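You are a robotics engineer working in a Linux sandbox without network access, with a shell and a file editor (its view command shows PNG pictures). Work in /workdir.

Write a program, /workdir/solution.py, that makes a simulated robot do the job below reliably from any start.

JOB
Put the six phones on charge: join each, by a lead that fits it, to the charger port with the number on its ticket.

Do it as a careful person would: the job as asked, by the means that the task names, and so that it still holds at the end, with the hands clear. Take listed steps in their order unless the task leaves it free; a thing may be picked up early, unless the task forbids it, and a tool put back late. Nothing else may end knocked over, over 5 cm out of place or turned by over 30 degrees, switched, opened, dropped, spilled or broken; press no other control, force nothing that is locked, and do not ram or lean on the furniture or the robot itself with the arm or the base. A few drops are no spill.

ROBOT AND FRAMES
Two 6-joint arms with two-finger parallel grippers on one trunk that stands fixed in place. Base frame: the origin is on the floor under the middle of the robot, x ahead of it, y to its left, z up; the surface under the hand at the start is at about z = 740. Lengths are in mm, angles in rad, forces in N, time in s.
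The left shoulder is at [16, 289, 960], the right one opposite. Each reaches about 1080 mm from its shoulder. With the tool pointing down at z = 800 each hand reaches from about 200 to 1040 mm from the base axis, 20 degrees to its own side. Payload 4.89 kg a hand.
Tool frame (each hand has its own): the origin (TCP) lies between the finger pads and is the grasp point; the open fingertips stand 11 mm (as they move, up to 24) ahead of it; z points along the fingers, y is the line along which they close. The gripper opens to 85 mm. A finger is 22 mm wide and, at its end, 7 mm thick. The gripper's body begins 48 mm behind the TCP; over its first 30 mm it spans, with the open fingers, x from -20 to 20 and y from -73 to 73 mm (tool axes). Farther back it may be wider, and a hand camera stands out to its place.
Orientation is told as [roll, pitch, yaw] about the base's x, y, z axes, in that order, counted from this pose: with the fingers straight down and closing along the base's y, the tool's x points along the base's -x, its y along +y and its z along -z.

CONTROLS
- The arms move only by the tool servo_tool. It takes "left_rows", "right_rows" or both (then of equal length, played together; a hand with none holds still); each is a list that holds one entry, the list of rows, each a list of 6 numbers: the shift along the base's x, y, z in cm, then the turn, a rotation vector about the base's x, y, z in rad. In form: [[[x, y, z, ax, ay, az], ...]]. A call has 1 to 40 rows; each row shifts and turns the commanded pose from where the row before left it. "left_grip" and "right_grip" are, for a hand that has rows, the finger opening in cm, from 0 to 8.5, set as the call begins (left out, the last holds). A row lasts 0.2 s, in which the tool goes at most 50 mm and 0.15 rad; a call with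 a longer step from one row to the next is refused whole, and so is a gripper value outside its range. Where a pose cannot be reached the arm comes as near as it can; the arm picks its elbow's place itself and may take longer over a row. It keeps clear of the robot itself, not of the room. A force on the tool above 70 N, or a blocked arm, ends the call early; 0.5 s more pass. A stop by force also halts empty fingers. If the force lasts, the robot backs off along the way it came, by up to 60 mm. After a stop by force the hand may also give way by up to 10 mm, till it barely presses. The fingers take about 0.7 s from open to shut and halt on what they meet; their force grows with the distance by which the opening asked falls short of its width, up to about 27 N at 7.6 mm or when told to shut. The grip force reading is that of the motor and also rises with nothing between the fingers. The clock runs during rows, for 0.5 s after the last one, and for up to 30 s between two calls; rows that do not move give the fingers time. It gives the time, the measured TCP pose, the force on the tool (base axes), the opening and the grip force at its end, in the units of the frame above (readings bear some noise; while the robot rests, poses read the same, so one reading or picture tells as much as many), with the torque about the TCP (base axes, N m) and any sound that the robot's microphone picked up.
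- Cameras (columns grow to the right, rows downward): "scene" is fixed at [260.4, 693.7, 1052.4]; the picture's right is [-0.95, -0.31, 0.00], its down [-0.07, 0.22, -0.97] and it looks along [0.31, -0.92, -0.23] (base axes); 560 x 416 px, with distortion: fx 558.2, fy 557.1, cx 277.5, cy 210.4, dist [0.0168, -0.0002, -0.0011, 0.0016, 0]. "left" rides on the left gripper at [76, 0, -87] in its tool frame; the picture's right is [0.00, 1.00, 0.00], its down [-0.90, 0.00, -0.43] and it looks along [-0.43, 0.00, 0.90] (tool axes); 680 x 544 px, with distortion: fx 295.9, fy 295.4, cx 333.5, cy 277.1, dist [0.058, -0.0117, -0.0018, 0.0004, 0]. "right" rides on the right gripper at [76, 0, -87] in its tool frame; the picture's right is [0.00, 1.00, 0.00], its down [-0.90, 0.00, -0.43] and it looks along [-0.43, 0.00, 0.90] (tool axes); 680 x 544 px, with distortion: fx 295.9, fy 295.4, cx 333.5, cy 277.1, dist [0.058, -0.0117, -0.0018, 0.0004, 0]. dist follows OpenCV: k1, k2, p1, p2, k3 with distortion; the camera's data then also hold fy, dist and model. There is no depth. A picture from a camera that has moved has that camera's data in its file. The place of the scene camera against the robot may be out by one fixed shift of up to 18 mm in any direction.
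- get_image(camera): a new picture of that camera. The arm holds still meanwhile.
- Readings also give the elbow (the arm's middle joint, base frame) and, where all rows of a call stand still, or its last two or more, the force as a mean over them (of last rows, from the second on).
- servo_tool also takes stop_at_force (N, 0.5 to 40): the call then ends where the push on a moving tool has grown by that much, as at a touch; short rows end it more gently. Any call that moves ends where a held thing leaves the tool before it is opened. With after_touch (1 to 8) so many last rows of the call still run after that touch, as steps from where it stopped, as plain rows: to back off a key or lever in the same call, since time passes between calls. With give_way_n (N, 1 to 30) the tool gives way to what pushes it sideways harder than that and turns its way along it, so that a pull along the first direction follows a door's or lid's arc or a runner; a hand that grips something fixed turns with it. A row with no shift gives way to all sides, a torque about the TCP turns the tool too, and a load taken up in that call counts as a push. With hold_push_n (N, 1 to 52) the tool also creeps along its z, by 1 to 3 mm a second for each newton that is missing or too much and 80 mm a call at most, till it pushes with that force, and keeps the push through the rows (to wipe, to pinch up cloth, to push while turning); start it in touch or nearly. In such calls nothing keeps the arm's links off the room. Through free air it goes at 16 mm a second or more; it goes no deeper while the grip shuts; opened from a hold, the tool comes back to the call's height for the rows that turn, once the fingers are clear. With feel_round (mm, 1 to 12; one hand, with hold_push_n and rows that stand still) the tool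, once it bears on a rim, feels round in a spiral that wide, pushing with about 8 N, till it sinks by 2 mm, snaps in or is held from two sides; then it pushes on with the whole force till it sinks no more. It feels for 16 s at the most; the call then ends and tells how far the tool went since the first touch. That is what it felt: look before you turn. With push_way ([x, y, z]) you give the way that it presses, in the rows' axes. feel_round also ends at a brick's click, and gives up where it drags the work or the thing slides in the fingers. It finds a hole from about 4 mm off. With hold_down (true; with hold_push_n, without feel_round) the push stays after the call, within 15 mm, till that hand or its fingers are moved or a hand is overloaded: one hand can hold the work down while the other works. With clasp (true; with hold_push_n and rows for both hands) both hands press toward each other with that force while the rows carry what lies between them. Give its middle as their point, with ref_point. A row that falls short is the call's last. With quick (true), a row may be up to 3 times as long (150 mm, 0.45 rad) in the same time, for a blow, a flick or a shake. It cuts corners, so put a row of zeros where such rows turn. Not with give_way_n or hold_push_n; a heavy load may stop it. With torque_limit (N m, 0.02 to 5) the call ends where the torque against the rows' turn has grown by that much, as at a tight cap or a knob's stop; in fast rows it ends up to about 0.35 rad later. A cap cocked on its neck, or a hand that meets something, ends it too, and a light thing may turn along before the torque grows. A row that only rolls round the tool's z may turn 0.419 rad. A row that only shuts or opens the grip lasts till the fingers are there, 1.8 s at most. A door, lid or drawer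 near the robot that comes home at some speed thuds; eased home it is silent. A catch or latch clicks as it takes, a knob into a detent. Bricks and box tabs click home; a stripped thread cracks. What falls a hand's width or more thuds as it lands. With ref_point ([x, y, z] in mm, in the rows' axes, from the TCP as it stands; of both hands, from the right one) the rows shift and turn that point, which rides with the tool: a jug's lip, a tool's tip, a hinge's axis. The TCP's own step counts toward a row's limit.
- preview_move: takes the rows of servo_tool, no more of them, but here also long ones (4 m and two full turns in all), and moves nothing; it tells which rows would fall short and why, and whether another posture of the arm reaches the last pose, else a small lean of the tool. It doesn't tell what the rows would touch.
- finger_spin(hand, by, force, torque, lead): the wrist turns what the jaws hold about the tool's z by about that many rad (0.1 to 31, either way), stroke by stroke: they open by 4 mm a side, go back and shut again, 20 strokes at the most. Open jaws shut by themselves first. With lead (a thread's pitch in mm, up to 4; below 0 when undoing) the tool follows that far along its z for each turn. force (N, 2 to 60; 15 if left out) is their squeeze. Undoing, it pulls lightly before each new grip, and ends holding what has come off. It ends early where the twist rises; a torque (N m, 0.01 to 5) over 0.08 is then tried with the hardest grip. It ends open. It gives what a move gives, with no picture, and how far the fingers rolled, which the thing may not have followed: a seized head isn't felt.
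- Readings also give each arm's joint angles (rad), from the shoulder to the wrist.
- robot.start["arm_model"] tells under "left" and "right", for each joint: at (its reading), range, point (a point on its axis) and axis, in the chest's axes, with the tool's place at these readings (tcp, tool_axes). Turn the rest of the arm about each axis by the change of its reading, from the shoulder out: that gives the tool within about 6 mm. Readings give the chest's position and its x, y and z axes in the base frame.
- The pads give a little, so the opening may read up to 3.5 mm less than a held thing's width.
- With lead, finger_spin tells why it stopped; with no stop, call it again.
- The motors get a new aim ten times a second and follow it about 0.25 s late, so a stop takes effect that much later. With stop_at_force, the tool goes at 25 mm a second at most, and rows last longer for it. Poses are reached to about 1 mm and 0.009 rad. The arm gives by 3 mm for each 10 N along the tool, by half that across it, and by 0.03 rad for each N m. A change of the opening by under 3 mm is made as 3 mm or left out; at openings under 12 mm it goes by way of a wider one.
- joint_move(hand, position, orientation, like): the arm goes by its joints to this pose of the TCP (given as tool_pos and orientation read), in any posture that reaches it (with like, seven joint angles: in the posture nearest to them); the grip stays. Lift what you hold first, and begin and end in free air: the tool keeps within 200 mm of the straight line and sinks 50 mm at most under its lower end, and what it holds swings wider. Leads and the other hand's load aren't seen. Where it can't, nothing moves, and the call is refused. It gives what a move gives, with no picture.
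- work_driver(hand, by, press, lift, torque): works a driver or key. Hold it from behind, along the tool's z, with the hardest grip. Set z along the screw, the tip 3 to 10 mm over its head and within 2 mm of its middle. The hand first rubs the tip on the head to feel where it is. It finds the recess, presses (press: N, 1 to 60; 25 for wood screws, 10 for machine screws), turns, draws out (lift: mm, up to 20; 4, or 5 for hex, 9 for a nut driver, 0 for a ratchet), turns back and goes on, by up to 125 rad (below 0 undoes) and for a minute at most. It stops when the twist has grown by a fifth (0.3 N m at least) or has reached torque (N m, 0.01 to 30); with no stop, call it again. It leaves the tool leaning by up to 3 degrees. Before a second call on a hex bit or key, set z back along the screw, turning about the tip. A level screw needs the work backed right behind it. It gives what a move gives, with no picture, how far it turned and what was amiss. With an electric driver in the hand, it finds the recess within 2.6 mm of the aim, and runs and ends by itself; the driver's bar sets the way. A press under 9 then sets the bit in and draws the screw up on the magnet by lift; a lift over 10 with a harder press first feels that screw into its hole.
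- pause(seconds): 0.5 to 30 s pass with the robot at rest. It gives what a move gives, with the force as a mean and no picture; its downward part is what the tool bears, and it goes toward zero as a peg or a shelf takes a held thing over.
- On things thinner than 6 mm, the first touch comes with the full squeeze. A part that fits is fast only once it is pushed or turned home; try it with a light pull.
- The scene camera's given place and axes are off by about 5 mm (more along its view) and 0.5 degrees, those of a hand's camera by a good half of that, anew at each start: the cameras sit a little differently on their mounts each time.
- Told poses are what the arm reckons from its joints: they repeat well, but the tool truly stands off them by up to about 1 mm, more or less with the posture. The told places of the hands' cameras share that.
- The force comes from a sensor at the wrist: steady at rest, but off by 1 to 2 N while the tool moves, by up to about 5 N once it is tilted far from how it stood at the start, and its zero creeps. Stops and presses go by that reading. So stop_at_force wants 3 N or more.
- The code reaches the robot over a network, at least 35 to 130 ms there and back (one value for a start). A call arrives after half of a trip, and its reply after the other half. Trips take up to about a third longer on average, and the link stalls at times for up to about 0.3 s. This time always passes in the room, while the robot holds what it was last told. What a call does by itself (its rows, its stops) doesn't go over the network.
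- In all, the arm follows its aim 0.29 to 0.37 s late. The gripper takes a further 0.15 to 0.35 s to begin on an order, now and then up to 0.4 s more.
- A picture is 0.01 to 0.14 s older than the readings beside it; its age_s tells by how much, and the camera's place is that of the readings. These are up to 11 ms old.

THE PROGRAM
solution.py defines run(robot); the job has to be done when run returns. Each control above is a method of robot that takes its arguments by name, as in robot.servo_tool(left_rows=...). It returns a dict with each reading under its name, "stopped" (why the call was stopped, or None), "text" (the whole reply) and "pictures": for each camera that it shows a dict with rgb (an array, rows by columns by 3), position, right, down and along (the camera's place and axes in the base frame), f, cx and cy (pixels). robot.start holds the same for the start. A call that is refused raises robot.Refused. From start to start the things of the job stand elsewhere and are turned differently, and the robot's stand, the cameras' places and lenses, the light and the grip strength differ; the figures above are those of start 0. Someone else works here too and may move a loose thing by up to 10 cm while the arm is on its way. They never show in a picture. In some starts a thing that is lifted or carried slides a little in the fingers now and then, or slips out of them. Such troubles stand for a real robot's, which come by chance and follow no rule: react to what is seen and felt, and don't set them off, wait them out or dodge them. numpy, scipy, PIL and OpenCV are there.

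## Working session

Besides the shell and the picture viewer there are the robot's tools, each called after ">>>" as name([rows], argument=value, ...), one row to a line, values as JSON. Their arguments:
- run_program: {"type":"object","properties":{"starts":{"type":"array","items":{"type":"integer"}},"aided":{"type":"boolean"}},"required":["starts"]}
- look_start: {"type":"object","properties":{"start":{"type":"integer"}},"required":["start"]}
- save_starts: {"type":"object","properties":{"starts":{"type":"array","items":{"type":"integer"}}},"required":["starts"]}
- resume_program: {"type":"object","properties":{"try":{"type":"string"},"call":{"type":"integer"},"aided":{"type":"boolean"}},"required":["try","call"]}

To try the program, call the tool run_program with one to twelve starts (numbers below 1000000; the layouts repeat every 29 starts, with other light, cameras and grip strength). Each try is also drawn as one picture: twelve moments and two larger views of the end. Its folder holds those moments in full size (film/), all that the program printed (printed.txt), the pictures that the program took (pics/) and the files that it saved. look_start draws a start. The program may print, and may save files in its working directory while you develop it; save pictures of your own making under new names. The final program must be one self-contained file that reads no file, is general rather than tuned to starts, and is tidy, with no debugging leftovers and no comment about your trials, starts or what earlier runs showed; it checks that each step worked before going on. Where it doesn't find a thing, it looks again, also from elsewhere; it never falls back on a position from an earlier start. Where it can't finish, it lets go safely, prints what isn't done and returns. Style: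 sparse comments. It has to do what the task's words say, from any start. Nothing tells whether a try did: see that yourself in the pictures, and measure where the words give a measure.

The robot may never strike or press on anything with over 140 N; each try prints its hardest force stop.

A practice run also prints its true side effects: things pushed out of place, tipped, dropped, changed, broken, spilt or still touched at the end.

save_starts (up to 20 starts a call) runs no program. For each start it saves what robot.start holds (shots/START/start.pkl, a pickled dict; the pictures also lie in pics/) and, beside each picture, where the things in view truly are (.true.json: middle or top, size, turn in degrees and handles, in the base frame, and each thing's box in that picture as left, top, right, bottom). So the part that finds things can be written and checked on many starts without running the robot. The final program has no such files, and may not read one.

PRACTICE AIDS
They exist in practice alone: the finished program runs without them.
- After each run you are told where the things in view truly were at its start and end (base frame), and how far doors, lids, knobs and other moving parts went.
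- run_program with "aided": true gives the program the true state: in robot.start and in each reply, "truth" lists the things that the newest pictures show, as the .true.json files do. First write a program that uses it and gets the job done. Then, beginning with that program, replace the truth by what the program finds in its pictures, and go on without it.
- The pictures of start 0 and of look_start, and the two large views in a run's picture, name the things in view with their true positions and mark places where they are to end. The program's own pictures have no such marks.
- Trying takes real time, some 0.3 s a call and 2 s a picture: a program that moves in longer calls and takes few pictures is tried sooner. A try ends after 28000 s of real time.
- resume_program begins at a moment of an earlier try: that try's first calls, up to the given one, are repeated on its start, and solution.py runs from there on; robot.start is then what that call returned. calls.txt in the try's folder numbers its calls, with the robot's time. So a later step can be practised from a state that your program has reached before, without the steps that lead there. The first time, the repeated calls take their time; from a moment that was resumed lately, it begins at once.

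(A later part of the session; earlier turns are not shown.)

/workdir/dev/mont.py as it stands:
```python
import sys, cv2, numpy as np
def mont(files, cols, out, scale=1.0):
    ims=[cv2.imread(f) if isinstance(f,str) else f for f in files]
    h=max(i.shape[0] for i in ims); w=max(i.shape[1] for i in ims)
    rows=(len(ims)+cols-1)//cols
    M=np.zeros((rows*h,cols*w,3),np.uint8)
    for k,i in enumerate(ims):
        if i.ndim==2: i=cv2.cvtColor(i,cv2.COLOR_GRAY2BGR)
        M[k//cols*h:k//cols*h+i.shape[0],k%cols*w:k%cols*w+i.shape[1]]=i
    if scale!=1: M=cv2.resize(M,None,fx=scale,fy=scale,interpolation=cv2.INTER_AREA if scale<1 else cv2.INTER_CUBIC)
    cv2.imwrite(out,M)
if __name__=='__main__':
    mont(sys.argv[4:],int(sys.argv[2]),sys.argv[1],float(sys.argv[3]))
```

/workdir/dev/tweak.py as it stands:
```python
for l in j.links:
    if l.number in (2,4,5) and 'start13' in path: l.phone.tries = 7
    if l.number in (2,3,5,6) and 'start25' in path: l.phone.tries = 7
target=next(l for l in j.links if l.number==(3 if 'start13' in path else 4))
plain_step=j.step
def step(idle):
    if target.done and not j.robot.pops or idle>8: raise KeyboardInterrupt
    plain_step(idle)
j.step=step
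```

```bash
cd /workdir; cat dev/core.py dev/fixture.py
```

```text
import cv2
import numpy as np
from scipy import ndimage, optimize, spatial
from scipy.spatial.transform import Rotation

TABLE = 740.0
OPEN = 85.0
UP = np.array([0.0, 0.0, 1.0])
STILL = [0.0] * 6


class Unable(Exception):
    pass


def attitude(yaw=0.0, pitch=0.0, roll=0.0):
    return Rotation.from_euler("xyz", [roll, pitch, yaw]).as_matrix() @ np.diag([-1.0, 1.0, -1.0])


def sample(image, uv):
    flat = np.asarray(uv, np.float32).reshape(1, -1, 2)
    values = [cv2.remap(image, flat[:, i:i + 32000], None, cv2.INTER_LINEAR, borderMode=cv2.BORDER_REPLICATE)
              for i in range(0, flat.shape[1], 32000)]
    return np.concatenate(values, 1).reshape(np.shape(uv)[:-1])


def blur(image, sigma):
    return cv2.GaussianBlur(image, (0, 0), sigma)


def disc(size):
    return cv2.getStructuringElement(cv2.MORPH_ELLIPSE, (size, size))


class View:
    """A picture with its camera; fix is the mount's shift and turn in the camera's axes."""

    def __init__(self, picture, fix=np.zeros(6)):
        u, _, v = np.linalg.svd([picture[k] for k in ("right", "down", "along")])
        self.origin = np.asarray(picture["position"], float) + fix[:3] @ u @ v
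        self.axes = Rotation.from_rotvec(fix[3:]).as_matrix() @ u @ v
        self.focal = np.array([picture["f"], picture.get("fy", picture["f"])])
        self.centre = np.array([picture["cx"], picture["cy"]])
        self.dist = np.asarray(picture.get("dist", np.zeros(5)), float)
        self.rgb = picture["rgb"]

    def project(self, points):
        q = (np.asarray(points, float) - self.origin) @ self.axes.T
        depth = np.maximum(q[..., 2], 1e-3)
        x, y = q[..., 0] / depth, q[..., 1] / depth
        r = np.minimum(x * x + y * y, 3.0)
        k1, k2, p1, p2, k3 = self.dist
        gain = 1 + r * (k1 + r * (k2 + r * k3))
        bent = [x * gain + 2 * p1 * x * y + p2 * (r + 2 * x * x), y * gain + p1 * (r + 2 * y * y) + 2 * p2 * x * y]
        return np.stack(bent, -1) * self.focal + self.centre

    def drop(self, points, height):
        """Where the lines of sight through points meet a level plane."""
        rays = np.asarray(points, float) - self.origin
        return self.origin + rays * ((height - self.origin[2]) / rays[..., 2:])

    def warp(self, image, points):
        uv = self.project(points).astype(np.float32)
        return cv2.remap(image, uv[..., 0], uv[..., 1], cv2.INTER_LINEAR)


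def calibrate(picture, position, axes, opening):
    """The hand camera's mounting error, from the grey backs of the two open finger pads."""
    spots = []
    for side in (1, -1):
        inner, outer = side * (opening / 2 + 1.27), side * (opening / 2 + 6.5)
        spots += [[11, inner, z, 0, side, 0] for z in np.linspace(-24.5, 5, 16)]
        spots += [[11, outer, z, 0, -side, 0] for z in np.linspace(-24.5, -3, 12)]
        spots += [[11, y, -26.5, 0, 0, 1] for y in np.linspace(inner + 1.5 * side, outer - side, 6)]
    spots = np.array(spots)
    points, inward = position + spots[:, :3] @ axes.T, spots[:, 3:] @ axes.T
    grey = picture["rgb"].astype(np.float32).mean(2)
    view, soft = View(picture), blur(grey, 1.5)
    steps = [np.arange(-span, span + 0.1, 0.8) for span in (7.2, 7.2, 12.8)]
    shifts = np.stack(np.meshgrid(*steps), -1).reshape(-1, 1, 3)
    bright, dark = (sample(soft, view.project((points + s * inward)[::2] - shifts @ view.axes)) for s in (0.7, -0.7))
    fix = np.r_[shifts[np.sqrt(np.clip(bright - dark, 0, None)).sum(1).argmax(), 0], 0, 0, 0]
    grey = blur(grey, 0.7)
    spread = np.array([2, 2, 4, 0.003, 0.003, 0.003])
    for reach in (4, 2, 2):
        view = View(picture, fix)
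        uv = view.project(points)
        normal = (view.project(points + np.cross(inward, axes[:, 0])) - uv)[:, ::-1] * [1, -1]
        normal *= ((view.project(points + inward) - uv) * normal).sum(1, keepdims=True)
        normal /= np.linalg.norm(normal, axis=1, keepdims=True)
        offsets = np.arange(-reach, reach + 0.01, 0.1)
        bright, dark = (sample(grey, uv[:, None] + (offsets[:, None] + s) * normal[:, None]) for s in (0.7, -0.7))
        weight = np.clip(bright - dark - 0.6 * (bright - dark).max(1, keepdims=True), 1e-6, None)
        edge = uv + (weight @ offsets / weight.sum(1))[:, None] * normal

        def misfit(f):
            return np.r_[((View(picture, f).project(points) - edge) * normal).sum(1) / 0.3, f / spread]

        fix = optimize.least_squares(misfit, fix, loss="soft_l1", x_scale=spread).x
    return fix


class Hand:
    """One arm: its readings, its commanded pose and its camera."""

    def __init__(self, robot, side):
        self.robot, self.side = robot, side
        self.sign = 1 if side == "left" else -1
        self.read(robot.start)
        self.aim, self.aim_axes = self.position, self.axes
        picture = robot.start["pictures"][side]
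        self.fix = calibrate(picture, self.position, self.axes, self.opening)
        self.lens = (View(picture, self.fix).origin - self.position) @ self.axes
        self.base = np.add(robot.start["chest position"], robot.start["arm_model"][side]["point"][0])
        self.park = np.array([480.0, 380 * self.sign, 1120]), attitude()
        self.wall = -np.inf

    def read(self, reply):
        self.position = np.array(reply[self.side + "_tool_pos"])
        self.axes = attitude(*reply[self.side + "_orientation"][::-1])
        self.force = np.array(reply[self.side + "_force"])
        self.opening = reply[self.side + "_gripper_width"]

    def rows(self, path, step):
        rows = []
        for position, axes in path:
            shift = np.asarray(position) - self.aim
            turn = Rotation.from_matrix(axes @ self.aim_axes.T).as_rotvec()
            count = int(np.ceil(max(1, np.linalg.norm(shift) / step, np.linalg.norm(turn) / 0.14)))
            rows += [np.r_[shift / 10, turn] / count] * count
            self.aim, self.aim_axes = np.array(position, float), axes
        return [list(map(float, row)) for row in rows]

    def room(self, position, axes):
        """What the arm has to spare at this pose, in reach and toward the side wall."""
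        wrist = position - 242 * axes[:, 2] - self.base
        bearing = np.arctan2(wrist[1], wrist[0]) + self.sign * np.arcsin(134 / max(np.hypot(*wrist[:2]), 134))
        inward = self.sign * np.array([np.sin(bearing), -np.cos(bearing), 0])
        forward = self.sign * np.cross(inward, axes[:, 2])
        forearm_end = wrist - 100 * forward / np.linalg.norm(forward) - 127 * inward
        return min(800 - np.linalg.norm(forearm_end), self.base[1] + forearm_end[1] - self.wall - 80)

    def viewpoint(self, lens, axes):
        """The tool pose that puts the camera at lens, or as near to it as the arm has room for."""
        position = np.asarray(lens, float) - axes @ self.lens
        for _ in range(40):
            if self.room(position, axes) < 0:
                position[:2] += 0.02 * ([500, 150 * self.sign] - position[:2])
        return position, axes

    def look(self):
        view = View(self.robot.get_image(camera=self.side)["pictures"][self.side], self.fix)
        view.finger_row = view.project(self.position + self.axes @ [11, 0, 27 - self.opening / 6.5])[1] - 4
        return view


def move(paths, step=45.0, grip=None, rest=0, **options):
    """Play the hands' paths, lists of (position, axes), together."""
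    rows = {hand: hand.rows(path, step) for hand, path in paths.items()}
    length = max(map(len, rows.values())) + rest
    for first in range(0, length, 40):
        orders = dict(options)
        for hand, own in rows.items():
            orders[hand.side + "_rows"] = [(own + [STILL] * length)[first:min(first + 40, length)]]
            if grip is not None:
                orders[hand.side + "_grip"] = float(grip) / 10
        reply = hand.robot.servo_tool(**orders)
        if reply["stopped"]:
            break
    for hand in paths:
        hand.read(reply)
        if reply["stopped"] or (not options and np.linalg.norm(hand.force) < 3.5):
            hand.aim, hand.aim_axes = hand.position, hand.axes
    return reply


def level_grid(x0, x1, y0, y1, height, cell=1.0):
    x, y = np.meshgrid(np.arange(x0, x1, cell), np.arange(y0, y1, cell), indexing="ij")
    return np.stack([x, y, np.full_like(x, height)], -1)


def find_charger(view):
    """Front face x and middle y of the one broad white box with dark print on it."""
    grid = level_grid(450, 1150, -500, 400, TABLE + 56, 2.0)
    rgb = view.warp(view.rgb, grid).astype(np.float32)
    low = rgb.min(2)
    pale = (low > 0.72 * rgb.max(2)) & (low > 0.5 * np.percentile(low, 99))
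    solid = ndimage.binary_fill_holes(cv2.morphologyEx(pale.astype(np.uint8), cv2.MORPH_CLOSE, disc(3)))
    labels, count = ndimage.label(cv2.morphologyEx(solid.astype(np.uint8), cv2.MORPH_OPEN, np.ones((17, 25))))
    for label in range(1, count + 1):
        blob = labels == label
        points = grid[blob]
        depth, width = np.ptp(points[:, :2], axis=0)
        if 70 < depth < 200 and 160 < width < 280 and (~pale[blob]).mean() > 0.02:
            rear = points[points[:, 0] > points[:, 0].max() - 60]
            front = view.drop([np.percentile(points[:, 0], 0.5), 0, TABLE + 56], TABLE)[0]
            return front, (rear[:, 1].min() + rear[:, 1].max()) / 2
    return None
from core import *

HOLES = {"wide": (13.6, 5.7), "flat": (9.7, 3.6), "round": (4.7, 4.7)}


def find_digits(view, face, y0, y1, height):
    """Bold dark digits on a pale ground, left to right, as (y, picture of the digit)."""
    grid = level_grid(face - 2, face + 150, y0, y1, height, 0.5)
    rgb = blur(view.warp(view.rgb, grid).astype(np.float32), 0.8)
    low, red = rgb.min(2), rgb[..., 0]
    ground = cv2.morphologyEx(cv2.morphologyEx(low, cv2.MORPH_OPEN, disc(11)), cv2.MORPH_CLOSE, np.ones((1, 57)))
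    ink = (1 - red / (ground + 1)) * (ground > 0.4 * np.percentile(ground, 98))
    labels, _ = ndimage.label(cv2.morphologyEx((ink > 0.45).astype(np.uint8), cv2.MORPH_OPEN, disc(3)))
    digits = []
    for label, (rows, cols) in enumerate(ndimage.find_objects(labels), 1):
        tall, wide = rows.stop - rows.start, cols.stop - cols.start
        if 28 < tall < 64 and 0.2 < wide / tall < 0.9 and (low[rows, cols] > 0.75 * ground[rows, cols]).any():
            middle = (cols.start + cols.stop - 1) / 2, (rows.start + rows.stop - 1) / 2
            patch = cv2.getRectSubPix(blur((labels == label).astype(np.float32), 1.0), (tall, tall), middle)
            patch = cv2.resize(patch, (24, 24), interpolation=cv2.INTER_AREA).ravel()
            patch -= patch.mean()
            digits.append((y0 + middle[0] / 2, patch / np.linalg.norm(patch)))
    return sorted(digits, key=lambda digit: -digit[0])


def outline(kind, grow):
    half = np.array(HOLES[kind]) / 2
    if kind == "round":
        angles = np.linspace(0, 2 * np.pi, 32, endpoint=False)
        return (half[0] + grow) * np.c_[0 * angles, np.cos(angles), np.sin(angles)]
    long_sides = [[0, y, s * (half[1] + grow)] for s in (1, -1) for y in np.linspace(1 - half[0], half[0] - 1, 10)]
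    ends = [[0, s * (half[0] + grow), z] for s in (1, -1) for z in np.linspace(0.8 - half[1], half[1] - 0.8, 6)]
    return np.array(long_sides + ends)


def find_socket(views, guess, kinds):
    """Triangulate the dark hole in its pale rim near guess: its place, kind and contrast."""
    views = sorted(views, key=lambda view: abs(view.origin[1] - guess[1]))[:3]
    views = [view for view in views if abs(view.origin[1] - guess[1]) < 110]
    images = [blur(np.log(view.rgb.mean(2, dtype=np.float32) + 10), 0.4) for view in views]
    across = np.arange(-16, 16.1, 0.4)
    plane = np.stack(np.meshgrid([0], across, across, indexing="ij"), -1)[0] + guess
    found = []
    for kind in kinds:
        rim, hole = outline(kind, 0.45), outline(kind, -0.45)
        kernel = np.zeros((41, 41), np.float32)
        for ring, weight in ((outline(kind, 0.4), 1), (outline(kind, -0.8), -1)):
            np.add.at(kernel, tuple(np.rint(ring[:, 1:] / 0.4 + 20).astype(int).T), weight)
        peaks = []
        for depth in np.arange(-24, 6, 0.5):
            points = plane + [depth, 0, 0]
            response = cv2.matchTemplate(sum(v.warp(i, points) for v, i in zip(views, images)), kernel, cv2.TM_CCORR)
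            row, col = np.unravel_index(response.argmax(), response.shape)
            peaks.append((response.max(), points[row + 20, col + 20]))

        def contrast(p):
            return np.mean([sample(i, v.project(p + rim)) - sample(i, v.project(p + hole))
                            for v, i in zip(views, images)])

        place = climb(contrast, max(peaks, key=lambda peak: peak[0])[1], [0.3] * 3)
        found.append((place, kind, contrast(place)))
    return max(found, key=lambda item: item[2])


def climb(score, start, steps):
    simplex = start + np.r_[np.zeros((1, len(start))), np.diag(steps)]
    options = {"initial_simplex": simplex, "xatol": 0.01, "fatol": 1e-3, "maxfev": 250}
    return optimize.minimize(lambda p: -score(p), start, method="Nelder-Mead", options=options).x
```

```bash
cd /workdir; ls; ls runs 2>/dev/null | tail -5; ls -d */043* */*/043* 2>/dev/null | head -20; cat dev/t25.py | head -40
```

```text
dev
out
pics
runs
shots
solution.py
start0
043_start2098
043_start2099
043_start2100
043_start2106
043_start2109
runs/043_start2088
runs/043_start2089
runs/043_start2090
runs/043_start2092
runs/043_start2095
runs/043_start2096
runs/043_start2097
runs/043_start2098
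runs/043_start2099
runs/043_start2100
runs/043_start2106
runs/043_start2109
"""end pictures and signs of recoveries in unlogged runs"""
import sys,glob,os,json,cv2,numpy as np
from seq2 import Run2
from mont import mont
ims=[]
for d in sorted(glob.glob(f'/workdir/runs/{sys.argv[1]}_*')):
    R=Run2(os.path.basename(d),0,0)
    low=[n for n,f in R.files.items() if n>R.surveys[0] and abs(json.load(open(f[:-4]+'.json'))['position'][2]-843)<8]
    rep=[b for a,b in zip(R.surveys[::1],R.surveys[1:]) if b-a in (3,6)]
    print(os.path.basename(d),repr(open(d+'/printed.txt').read()),'socket re-looks',low,'repeat surveys',rep)
    f=cv2.imread(d+'/film.png'); c=f[780:980,880:1210].copy(); cv2.putText(c,d[-4:],(4,16),0,.6,(0,255,255),2)
    e=cv2.imread(sorted(glob.glob(d+'/film/*.png'))[-1]); cv2.putText(e,d[-4:],(4,20),0,.7,(0,255,255),2); ims.append(e)
mont(ims,3,'/workdir/out/m2.png',1.0)
```

```bash
cd /workdir; sed -n 308,420p dev/job.py
```

```text
        return [lead for lead in self.leads if lead.link]

    def ground(self, link):
        """The outline of the table that the link's cable encloses."""
        cable = drape(*(Plug("wide", None, [self.face - BODY / 2, socket.y, 0]) for socket in link.sockets))
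        return np.float32([[self.face + 60, link.phone.y], *cable[::3, :2], [self.face + 60, link.port.y]])

    def lane(self, socket):
        """The line over which a cable hangs from this socket."""
        return np.float32([[self.face + 60, socket.y], [self.face - 130, socket.y]])

    def plan(self):
        """The leads in the order that lays the fewest cables over loose plugs."""
        leads = self.allot()
        costs = np.zeros((len(leads), len(leads)))
        for row, lead in zip(costs, leads):
            link, ground = lead.link, self.ground(lead.link)
            row += [sum(threat(other.plugs[end], ground) for end in other.loose_ends) for other in leads]
            row += abs(link.phone.y - link.port.y) / 3000 + 2 * max(0, link.phone.tries + link.port.tries - 5)
            row += bool(link.begun) * (-3 if lead.margin > 6 else 1)
        order = min(permutations(range(len(leads))), key=lambda order: sum(costs[p] for p in combinations(order, 2)))
        grounds = [self.ground(link) for link in self.links if link.done]
        for index in order:
            leads[index].keep_off, grounds = grounds, grounds + [self.ground(leads[index].link)]
        return [leads[index] for index in order]

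    def first_end(self, lead):
        def trouble(end):
            plug, other, socket = lead.plugs[end], lead.plugs[1 - end], lead.link.sockets[end]
            span = np.hypot(self.face - BODY - RELIEF - other.tail[0], socket.y - other.tail[1])
            rival = any(link.sockets[1 - end].colour == plug.colour and not link.done for link in self.links)
            return (0.5 * threat(other, self.lane(socket)) + max(0, span - 190) / 50 + 0.3 * socket.tries
                    + 2 * (rival and lead.margin < 8) + abs(plug.middle[1] - socket.y) / 1000 + (not plug.score)
                    + min(lead.crossing(end, socket.place) / 40, 1))

        return min(lead.loose_ends, key=trouble)

    def in_the_way(self, queue, first):
        """A lead and an end to shift before this end of the first lead is plugged in, if there is any."""
        link = queue[0].link
        for lead in queue:
            if queue[0] in lead.above and not lead.link.begun:
                continue  # it is drawn out once the lead on top of it is plugged in
            outline = self.lane(link.sockets[first]) if lead is queue[0] else self.ground(link)
            for end in lead.loose_ends:
                plug, socket = lead.plugs[end], lead.link.sockets[end]
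                if socket.shifts > 2:
                    continue
                if not self.holds(plug, socket):
                    return lead, end
                if plug.clearance(outline) < FINGER_ROOM and socket is not link.sockets[first]:
                    grip = Grip(plug.middle, plug.heading, plug.shape.width, 0)
                    spot = self.free_spot(self.side_of(plug.middle), grip, lead, end)[1]
                    if spot and spot.clearance(outline) > 0.6 * FINGER_ROOM:
                        return lead, end
        return None

    # Handling a plug

    def limit(self, y):
        return min([self.face] + [socket.place[0] for socket in self.sockets if abs(socket.y - y) < 65]) - 2

    def fits(self, grip, hand):
        x, y = grip.centre[:2]
        overhung = x > self.face - 110 and any(abs(own.y - y) < grip.opening / 2 for own in self.sockets if own.colour)
        return not overhung and grip.front() < self.limit(y) and grip.pose_for(hand) is not None

    def holds(self, plug, socket):
        """The hands and grips with which the plug could go straight into the socket, if nothing lay beside it."""
        if not plug.score or abs(plug.heading) > 1.6 or not -0.6 < plug.tilt < 0.3:
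            return []
        hands = sorted(socket.places, key=lambda hand: -hand.sign * (plug.middle[1] - self.middle))
        pitch = PITCH + max(0, -0.15 - plug.tilt)
        grips = [Grip(plug.point(along), plug.heading, plug.shape.width, pitch) for along in (0, -3, -6)]
        return [(hand, grip) for hand in hands for grip in grips
                if self.fits(grip, hand) and hand.room(*grip.pose()) > 0]

    def close_look(self, lead, end):
        """Find the plug's pose in space, from both sides and along the fingers' way. Gives the hand and last chart."""
        plug = lead.plugs[end]
        hand = next((hand for hand, _ in self.holds(plug, lead.link.sockets[end])), self.side_of(plug.middle))
        axes, (x, y, _) = attitude(np.clip(plug.heading, -1.2, 1.2), PITCH), plug.middle
        lenses = [plug.middle - 165 * axes[:, 2] + aside * axes[:, 1] for aside in (95, -95, 0)]
        charts = [Chart([self.visit(hand, lens, axes)], x - 90, x + 90, y - 90, y + 90, 0.5) for lens in lenses]
        lead.plugs[end] = self.locate(plug, charts[::-1])
        return hand, charts[-1]

    def locate(self, plug, charts):
        """The plug as these charts show it; its score is 0 if it is rolled over, hidden or gone."""
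        guesses = self.loose_plugs(charts[0], np.linalg.norm(charts[0].grid - plug.middle, axis=2) < 15)
        guesses = [guess for guess in guesses if (guess.kind, guess.colour) == (plug.kind, plug.colour)]
        guesses = sorted(guesses, key=lambda guess: -guess.score)[:2]
        guesses.append(fit_plug(charts[:1], plug.kind, plug.colour, plug.pose))
        found = max((fit_plug(charts, plug.kind, plug.colour, guess.pose, flat=False) for guess in guesses),
                    key=lambda fit: fit.score + 0.1 * np.cos(fit.heading - plug.heading))
        return found.settled() if found.score > 0.3 else Plug(plug.kind, plug.colour, lump(charts, plug), 0)

    def free_space(self, lead, end, reach):
        """A chart, the distance from other things on it, and that from where cables are still to come."""
        plug, chart = lead.plugs[end], self.charts[self.side_of(lead.plugs[end].middle)]
        free = ((blur(chart.cover, 1.0) < 0.5) & chart.seen).astype(np.uint8)

        def cells(points):
            return [np.rint(points[:, :2] - chart.corner).astype(np.int32)[:, ::-1]]

        for points, width in ((lead.path_from(end)[:reach + 20], 7), (plug.point([-22, 24]), 9),
                              (plug.point([-6, 15]), plug.shape.width + 6)):
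            cv2.polylines(free, cells(points), False, 1, width)
        for socket in self.sockets:
            if socket.colour:
                cv2.polylines(free, cells(self.lane(socket) + [55, 0]), False, 0, 6)
        spare = free.copy()
        for outline in lead.keep_off + [self.lane(lead.link.sockets[1 - end])]:
```

```bash
cd /workdir; ls runs/043_start2089; wc runs/043_start2089/calls.txt; sed -n '1,5p;560,700p' runs/043_start2089/calls.txt | cut -c1-200
```

```text
calls.txt
film
film.png
pics
printed.txt
solution.py
 1400  5600 32781 runs/043_start2089/calls.txt
1 2.7 s servo_tool
2 2.8 s get_image
3 4.9 s servo_tool
4 5.0 s get_image
5 8.3 s servo_tool
560 908.3 s get_image
561 908.5 s get_image
562 910.5 s servo_tool
563 910.6 s get_image
564 910.7 s get_image
565 916.7 s servo_tool
566 916.8 s get_image
567 919.0 s servo_tool
568 919.1 s get_image
569 921.0 s servo_tool
570 921.1 s get_image
571 923.8 s servo_tool
572 926.8 s servo_tool
573 929.1 s servo_tool
574 930.1 s servo_tool
575 932.1 s servo_tool
576 934.1 s servo_tool
577 937.1 s servo_tool
578 938.9 s servo_tool
579 940.1 s servo_tool
580 944.3 s servo_tool
581 945.3 s servo_tool
582 947.5 s servo_tool
583 948.9 s servo_tool
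584 951.7 s servo_tool
585 956.3 s servo_tool
586 958.7 s servo_tool
587 961.5 s servo_tool
588 962.5 s servo_tool
589 965.2 s servo_tool
590 966.5 s servo_tool
591 969.0 s servo_tool
592 973.7 s servo_tool
593 976.3 s servo_tool
594 978.8 s servo_tool
595 979.8 s servo_tool
596 982.4 s servo_tool
597 983.8 s servo_tool
598 985.8 s servo_tool
599 990.4 s servo_tool
600 992.8 s servo_tool
601 995.4 s servo_tool
602 996.4 s servo_tool
603 999.0 s servo_tool
604 1000.6 s servo_tool
605 1002.8 s servo_tool
606 1007.2 s servo_tool
607 1009.6 s servo_tool
608 1012.1 s servo_tool
609 1013.1 s servo_tool
610 1015.8 s servo_tool
611 1017.4 s servo_tool
612 1019.3 s servo_tool
613 1023.9 s servo_tool
614 1026.3 s servo_tool
615 1029.0 s servo_tool
616 1030.1 s servo_tool
617 1032.7 s servo_tool
618 1034.3 s servo_tool
619 1036.4 s servo_tool
620 1041.0 s servo_tool
621 1043.4 s servo_tool
622 1045.9 s servo_tool
623 1046.9 s servo_tool
624 1049.5 s servo_tool
625 1051.1 s servo_tool
626 1054.5 s servo_tool
627 1059.1 s servo_tool
628 1061.5 s servo_tool
629 1064.3 s servo_tool
630 1065.5 s servo_tool
631 1067.7 s servo_tool
632 1069.3 s servo_tool
633 1072.9 s servo_tool
634 1077.3 s servo_tool
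635 1079.7 s servo_tool
636 1082.5 s servo_tool
637 1083.5 s servo_tool
638 1085.7 s servo_tool
639 1087.1 s servo_tool
640 1090.7 s servo_tool
641 1095.1 s servo_tool
642 1097.9 s servo_tool
643 1100.2 s servo_tool
644 1101.5 s servo_tool
645 1103.5 s servo_tool
646 1107.9 s servo_tool
647 1110.3 s servo_tool
648 1112.6 s servo_tool
649 1113.7 s servo_tool
650 1116.3 s servo_tool
651 1117.7 s servo_tool
652 1119.9 s servo_tool
653 1124.5 s servo_tool
654 1126.9 s servo_tool
655 1129.3 s servo_tool
656 1130.4 s servo_tool
657 1132.6 s servo_tool
658 1134.1 s servo_tool
659 1136.3 s servo_tool
660 1140.9 s servo_tool
661 1143.3 s servo_tool
662 1145.8 s servo_tool
663 1146.8 s servo_tool
664 1149.3 s servo_tool
665 1150.7 s servo_tool
666 1153.5 s servo_tool
667 1153.6 s get_image
668 1153.7 s get_image
669 1155.8 s servo_tool
670 1155.9 s get_image
671 1156.0 s get_image
672 1161.7 s servo_tool
673 1161.8 s get_image
674 1163.9 s servo_tool
675 1164.0 s get_image
676 1165.8 s servo_tool
677 1165.9 s get_image
678 1168.7 s servo_tool
679 1171.7 s servo_tool
680 1173.7 s servo_tool
681 1174.7 s servo_tool
682 1176.7 s servo_tool
683 1178.5 s servo_tool
684 1179.8 s servo_tool
685 1181.6 s servo_tool
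686 1182.8 s servo_tool
687 1187.8 s servo_tool
688 1188.8 s servo_tool
689 1191.0 s servo_tool
690 1192.0 s servo_tool
691 1194.2 s servo_tool
692 1195.4 s servo_tool
693 1200.4 s servo_tool
694 1201.4 s servo_tool
695 1204.0 s servo_tool
696 1205.0 s servo_tool
697 1207.2 s servo_tool
698 1208.4 s servo_tool
699 1213.4 s servo_tool
700 1214.4 s servo_tool
```

```bash
cd /workdir; for r in 042 043; do for d in runs/${r}_*; do echo $d $(wc -l < $d/calls.txt) $(tail -1 $d/calls.txt) $(stat -c %y $d/solution.py | cut -c12-19) $(stat -c %y $d/film.png | cut -c12-19) $(ls -lt --time-style=full-iso $d/pics | sed -n 2p | awk '{print $7}' | cut -c1-8) $(ls -ltr --time-style=full-iso $d/pics | sed -n 2p | awk '{print $7}' | cut -c1-8); done; done; ls runs/043_start2089/pics | grep png | awk -F_ '$1>=555 && $1<=680' | tr '\n' ' '; cat dev/stub_resume.py | head -60; cat dev/resume.txt | head
```

```text
runs/042_start2052 538 538 943.6 s servo_tool 06:44:25 00:00:00 00:00:00 00:00:00
runs/042_start2053 717 717 1265.2 s servo_tool 06:44:25 00:00:00 00:00:00 00:00:00
runs/042_start2054 422 422 730.9 s servo_tool 06:44:23 00:00:00 00:00:00 00:00:00
runs/042_start2056 589 589 1049.4 s servo_tool 06:45:04 00:00:00 00:00:00 00:00:00
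runs/042_start2057 422 422 734.7 s servo_tool 06:44:26 00:00:00 00:00:00 00:00:00
runs/042_start2058 515 515 933.1 s servo_tool 06:45:35 00:00:00 00:00:00 00:00:00
runs/042_start2062 621 621 1075.0 s servo_tool 06:45:42 00:00:00 00:00:00 00:00:00
runs/042_start2065 523 523 870.2 s servo_tool 06:45:29 00:00:00 00:00:00 00:00:00
runs/042_start2072 512 512 906.7 s servo_tool 06:44:56 00:00:00 00:00:00 00:00:00
runs/042_start2078 629 629 1046.0 s servo_tool 06:45:02 00:00:00 00:00:00 00:00:00
runs/042_start2081 538 538 975.2 s servo_tool 06:45:35 00:00:00 00:00:00 00:00:00
runs/042_start2084 602 602 1090.7 s servo_tool 06:45:09 00:00:00 00:00:00 00:00:00
runs/043_start2088 469 469 783.2 s servo_tool 07:39:19 00:00:00 00:00:00 00:00:00
runs/043_start2089 1400 1400 2327.7 s servo_tool 07:39:12 00:00:00 00:00:00 00:00:00
runs/043_start2090 512 512 868.7 s servo_tool 07:39:15 00:00:00 00:00:00 00:00:00
runs/043_start2092 511 511 896.8 s servo_tool 07:38:27 00:00:00 00:00:00 00:00:00
runs/043_start2095 496 496 846.6 s servo_tool 07:40:04 00:00:00 00:00:00 00:00:00
runs/043_start2096 529 529 929.8 s servo_tool 07:38:28 00:00:00 00:00:00 00:00:00
runs/043_start2097 488 488 863.5 s servo_tool 07:38:26 00:00:00 00:00:00 00:00:00
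runs/043_start2098 440 440 783.4 s servo_tool 07:40:07 00:00:00 00:00:00 00:00:00
runs/043_start2099 560 560 935.0 s servo_tool 07:40:09 00:00:00 00:00:00 00:00:00
runs/043_start2100 610 610 1013.4 s servo_tool 07:40:07 00:00:00 00:00:00 00:00:00
runs/043_start2106 562 562 1006.5 s servo_tool 07:39:14 00:00:00 00:00:00 00:00:00
runs/043_start2109 484 484 824.3 s servo_tool 07:38:27 00:00:00 00:00:00 00:00:00
559_left.png 561_left.png 563_left.png 565_left.png 567_left.png 569_left.png 571_left.png 574_right.png 576_right.png 578_right.png 580_right.png 582_right.png 584_right.png 588_left.png 589_right.png 591_left.png 592_right.png 594_right.png 596_right.png 598_right.png 600_right.png 613_left.png 614_right.png 616_left.png 617_right.png 620_right.png 622_right.png 624_right.png import sys
sys.path.insert(0,'/workdir/dev')
from harness import resume as run
023_start13/state_147.pkl 023_start13/state_230.pkl 023_start25/state_212.pkl 025_start13/state_278.pkl
```

```bash
cd /workdir; python - <<'E'
import cv2,numpy as np
d='runs/043_start2089/pics/'
ims=[]
for n in ['580_right','582_right','584_right','589_right','592_right','614_right','617_right','620_right','624_right']:
    im=cv2.imread(d+n+'.png'); cv2.putText(im,n,(4,24),0,.8,(0,255,255),2); ims.append(im)
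cv2.imwrite('out/m1.png',np.vstack([np.hstack(ims[i:i+3]) for i in (0,3,6)]))
E
cat dev/harness.py | head -120
```

```text
"""Dev only: records every call and the job's decisions."""
import pickle, time, functools, traceback, os, sys
import numpy as np
import job, skills, core
np.set_printoptions(suppress=True, precision=1, linewidth=200)
STATE = {'n': 0}
def note(*a):
    with open('notes.txt', 'a') as f: print(STATE['n'], *a, file=f)
def strip(r):
    r = dict(r)
    if 'pictures' in r: r['pictures'] = {c: {k: v for k, v in p.items() if k != 'rgb'} for c, p in r['pictures'].items()}
    return r
class Rec:
    def __init__(s, robot):
        s.robot = robot; s.start = robot.start; s.Refused = robot.Refused
        s.dump(('start', {}, strip(robot.start)))
    def dump(s, x):
        with open('calls.pkl', 'ab') as f: pickle.dump((STATE['n'],) + x, f)
    def __getattr__(s, n):
        def f(**k):
            if STATE['n'] > 1000: raise KeyboardInterrupt
            r = getattr(s.robot, n)(**k); STATE['n'] += 1; s.dump((n, k, strip(r)))
            if r.get('truth'): STATE['truth'] = r['truth']
            if n == 'servo_tool':
                extra = [l for l in r['text'].split('\n') if not l.startswith(('left_', 'right_', 'time', 'chest'))]
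                if r['stopped'] or 'heard' in r['text'] or 'feel_round' in k or k.get('stop_at_force', 0) > 10:
                    c = 'left' if 'left_rows' in k else 'right'
                    note('   .', c[0], np.array(r[c + '_tool_pos']), 'F', np.array(r[c + '_force']), 'w', r[c + '_gripper_width'], ' | '.join(extra)[:260])
            return r
        return f
def show(x):
    if isinstance(x, job.Plug): return f"<{x.colour[0]}.{x.kind} {x.middle[0]:.1f},{x.middle[1]:.1f} {np.degrees(x.heading):.0f}d{f' up{x.pose[3]:.1f} t{np.degrees(x.tilt):.0f}' if x.pose[3:].any() else ''} s{x.score:.2f}{' IN' if x.socket else ''}>"
    if isinstance(x, job.Socket): return f"[{x.kinds[0]} " + ' '.join(h.side[0] + str(p) for h, p in x.places.items()) + ']'
    if isinstance(x, job.Link): return f"link{x.number}"
    if isinstance(x, job.Lead): return f"lead{x.link.number if x.link else ''}({show(x.plugs[0])}{show(x.plugs[1])} m{x.margin:.0f})"
    if isinstance(x, job.Hand): return x.side
    if isinstance(x, job.Grip): return f"grip({x.centre[:2]} {np.degrees(x.heading):.0f}d w{x.width} p{x.pitch:.2f} l{x.lean})"
    if isinstance(x, (job.Job, job.Chart)): return ''
    if isinstance(x, (list, tuple)): return '(' + ' '.join(map(show, x)) + ')'
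    if isinstance(x, float): return f'{x:.2f}'
    if isinstance(x, np.ndarray) and x.ndim == 2: return ''
    return str(x)
def spy(owner, name, before=False, after=None):
    f = getattr(owner, name)
    @functools.wraps(f)
    def g(*a, **k):
        if before: note(name, '<-', *map(show, a))
        try: r = f(*a, **k)
        except job.Unable as e: note(name, 'UNABLE', e); raise
        if after: after(r, *a)
        else: note(name, '->', show(r))
        return r
    setattr(owner, name, g)
def surveyed(r, j, *a):
    used = [p for l in j.leads for p in l.plugs]
    note('survey', len(j.plugs), 'plugs', 'cpu', round(time.process_time()), 'order', *[f'{l.link.number}:m{l.margin:.0f}' for l in r])
    for lead in r: note('     ', show(lead.link), show(lead))
    if [p for p in j.plugs if p not in used]: note('      spare', show([p for p in j.plugs if p not in used]))
    keep = {k: v for k, v in j.__dict__.items() if k not in ('charts', 'robot', 'step', 'connect_all')}
    robots = [h.robot for h in j.hands]
    for h in j.hands: h.robot = None
    pickle.dump(keep, open(f"state_{STATE['n']}.pkl", 'wb'))
    for h, rb in zip(j.hands, robots): h.robot = rb
def truth_near(p):
    T = [t for t in STATE.get('truth', []) if 'plug' in t['name']]
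    if not T: return ''
    t = min(T, key=lambda t: np.linalg.norm(t['centre'] - p)); return f"TRUE {t['name'][:5]} {t['centre']} {t.get('yaw', 0) + 90:.0f}d t{90 - t.get('tilt', 0)}"
def install():
    spy(job.Job, 'plan', after=surveyed); spy(job.Job, 'clear_away', before=True, after=lambda *a: None)
    spy(job.Job, 'draw_out', before=True, after=lambda *a: None)
    spy(job.Job, 'plug_in', before=True, after=lambda *a: None)
    spy(job.Job, 'measure', after=lambda r, j, h, s: s and note('measure ->', show(r))); spy(job.Job, 'centre_on_cable', after=lambda r, j, h, g, c: note('centre', show(g), '->', show(r))); spy(job.Job, 'shift', after=lambda r, j, lead, end, *a: note('shift ->', show(lead.plugs[end])))
    spy(job.Job, 'close_look', after=lambda r, j, lead, end: note('close', show(lead.plugs[end]), truth_near(lead.plugs[end].middle)))
    spy(job.Job, 'press', after=lambda r, j, s: note('press', show(s), s.colour, r))
    spy(job, 'take', after=lambda r, h, g, *a: note('take', h.side, show(g), '-> table', round(r, 2), 'width', h.opening))
    spy(job, 'insert'); spy(job, 'lay', after=lambda r, h, g: note('lay', show(g)))
    plain = skills.push
    def push(hand, *a):
        if hand.opening < 18 and STATE.get('shot') != STATE.get('takes'): STATE['shot'] = STATE.get('takes'); hand.look()
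        return plain(hand, *a)
    skills.push = push
    taking = job.take
    def take(*a): STATE['takes'] = STATE.get('takes', 0) + 1; return taking(*a)
    job.take = take
def run(robot):
    install(); t0 = time.time()
    try: job.run(Rec(robot))
    except KeyboardInterrupt: print('CUT')
    except Exception: note(traceback.format_exc()); print(traceback.format_exc()[-400:])
    print('calls', STATE['n'], 'real', round(time.time() - t0), 'cpu', round(time.process_time()))
def resume(robot):
    """Carry on from the saved state whose arm readings match."""
    import glob, json
    install(); t0 = time.time()
    for path in open('/workdir/dev/resume.txt').read().split():
        st = pickle.load(open('/workdir/runs/' + path, 'rb'))
        if all(np.abs(h.position - robot.start[h.side + '_tool_pos']).max() < 1.5 for h in st['hands']):
            log = {}
            with open('/workdir/runs/' + os.path.dirname(path) + '/calls.pkl', 'rb') as f:
                try:
                    while 1: c = pickle.load(f); log[c[0]] = c[3].get('time')
                except EOFError: pass
            STATE['n'] = int(path.split('_')[-1][:-4])
            if abs(log[STATE['n'] - 2] - robot.start['time']) < 3: break
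    else: return print('no state', robot.start['time'])
    j = job.Job.__new__(job.Job); j.__dict__.update(st); j.robot = job.Listener(Rec(robot)); j.charts = {}
    for h in j.hands: h.robot = j.robot
    for s in j.sockets: s.tries = min(s.tries, 1)
    exec(open('/workdir/dev/tweak.py').read(), dict(globals(), j=j, path=path))
    try: j.connect_all(); j.release(); j.park()
    except KeyboardInterrupt: j.release(); j.park()
    except Exception: note(traceback.format_exc()); print(traceback.format_exc()[-400:])
    print(path, 'undone', [l.number for l in j.links if not l.done], 'calls', STATE['n'], 'real', round(time.time() - t0))
```

View /workdir/out/m1.png

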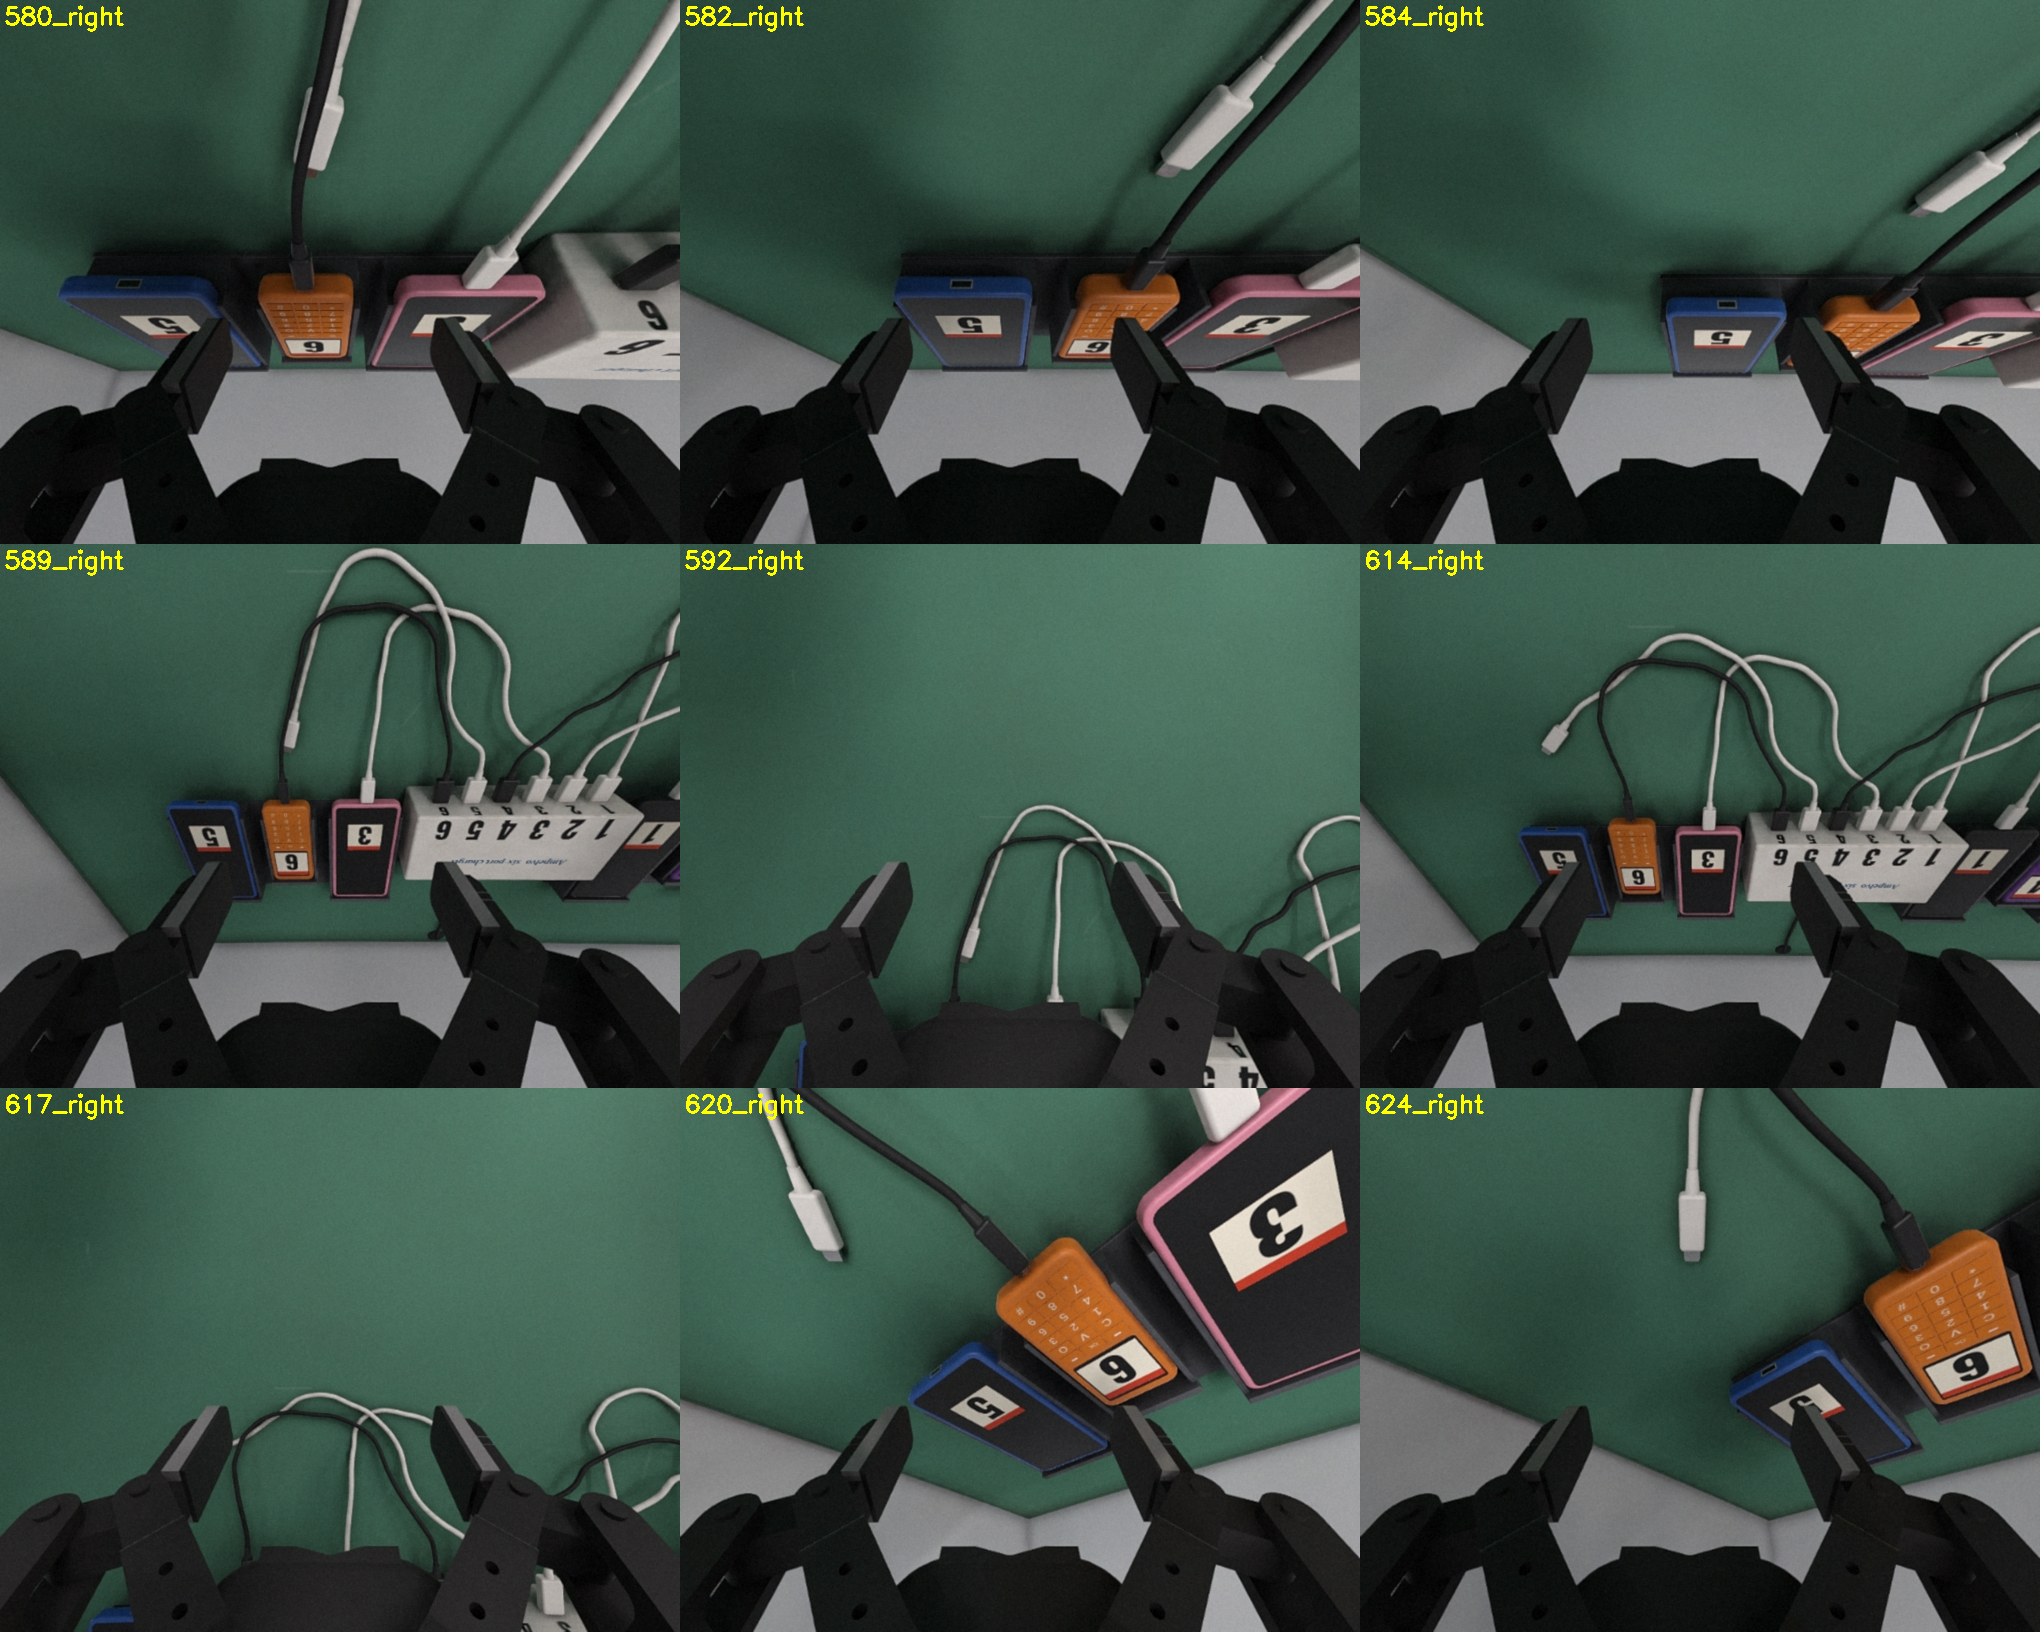

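```bash
cd /workdir; ls runs/043_start2089/pics | grep png | awk -F_ '$1>=624' | sort -n | head -40 | tr '\n' ' '; python - <<'E'
import cv2,numpy as np,glob,os
d='runs/043_start2089/pics/'
fs=sorted([f for f in os.listdir(d) if f.endswith('right.png')],key=lambda f:int(f.split('_')[0]))
fs=[f for f in fs if int(f.split('_')[0])>624][:9]
ims=[]
for n in fs:
    im=cv2.imread(d+n); cv2.putText(im,n,(4,24),0,.8,(0,255,255),2); ims.append(im)
cv2.imwrite('out/m1.png',np.vstack([np.hstack(ims[i:i+3]) for i in (0,3,6)]))
E
```

```text
624_right.png 725_left.png 726_right.png 728_left.png 729_right.png 731_right.png 733_right.png 735_right.png 846_right.png 848_right.png 851_right.png 854_left.png 855_right.png 857_left.png 858_right.png 860_right.png 862_right.png 864_right.png 871_left.png 872_right.png 874_left.png 875_right.png 877_right.png 879_right.png 881_right.png 888_left.png 889_right.png 891_left.png 892_right.png 894_right.png 896_right.png 898_right.png 900_right.png 914_left.png 915_right.png 917_left.png 918_right.png 920_right.png 922_right.png 924_right.png 
```

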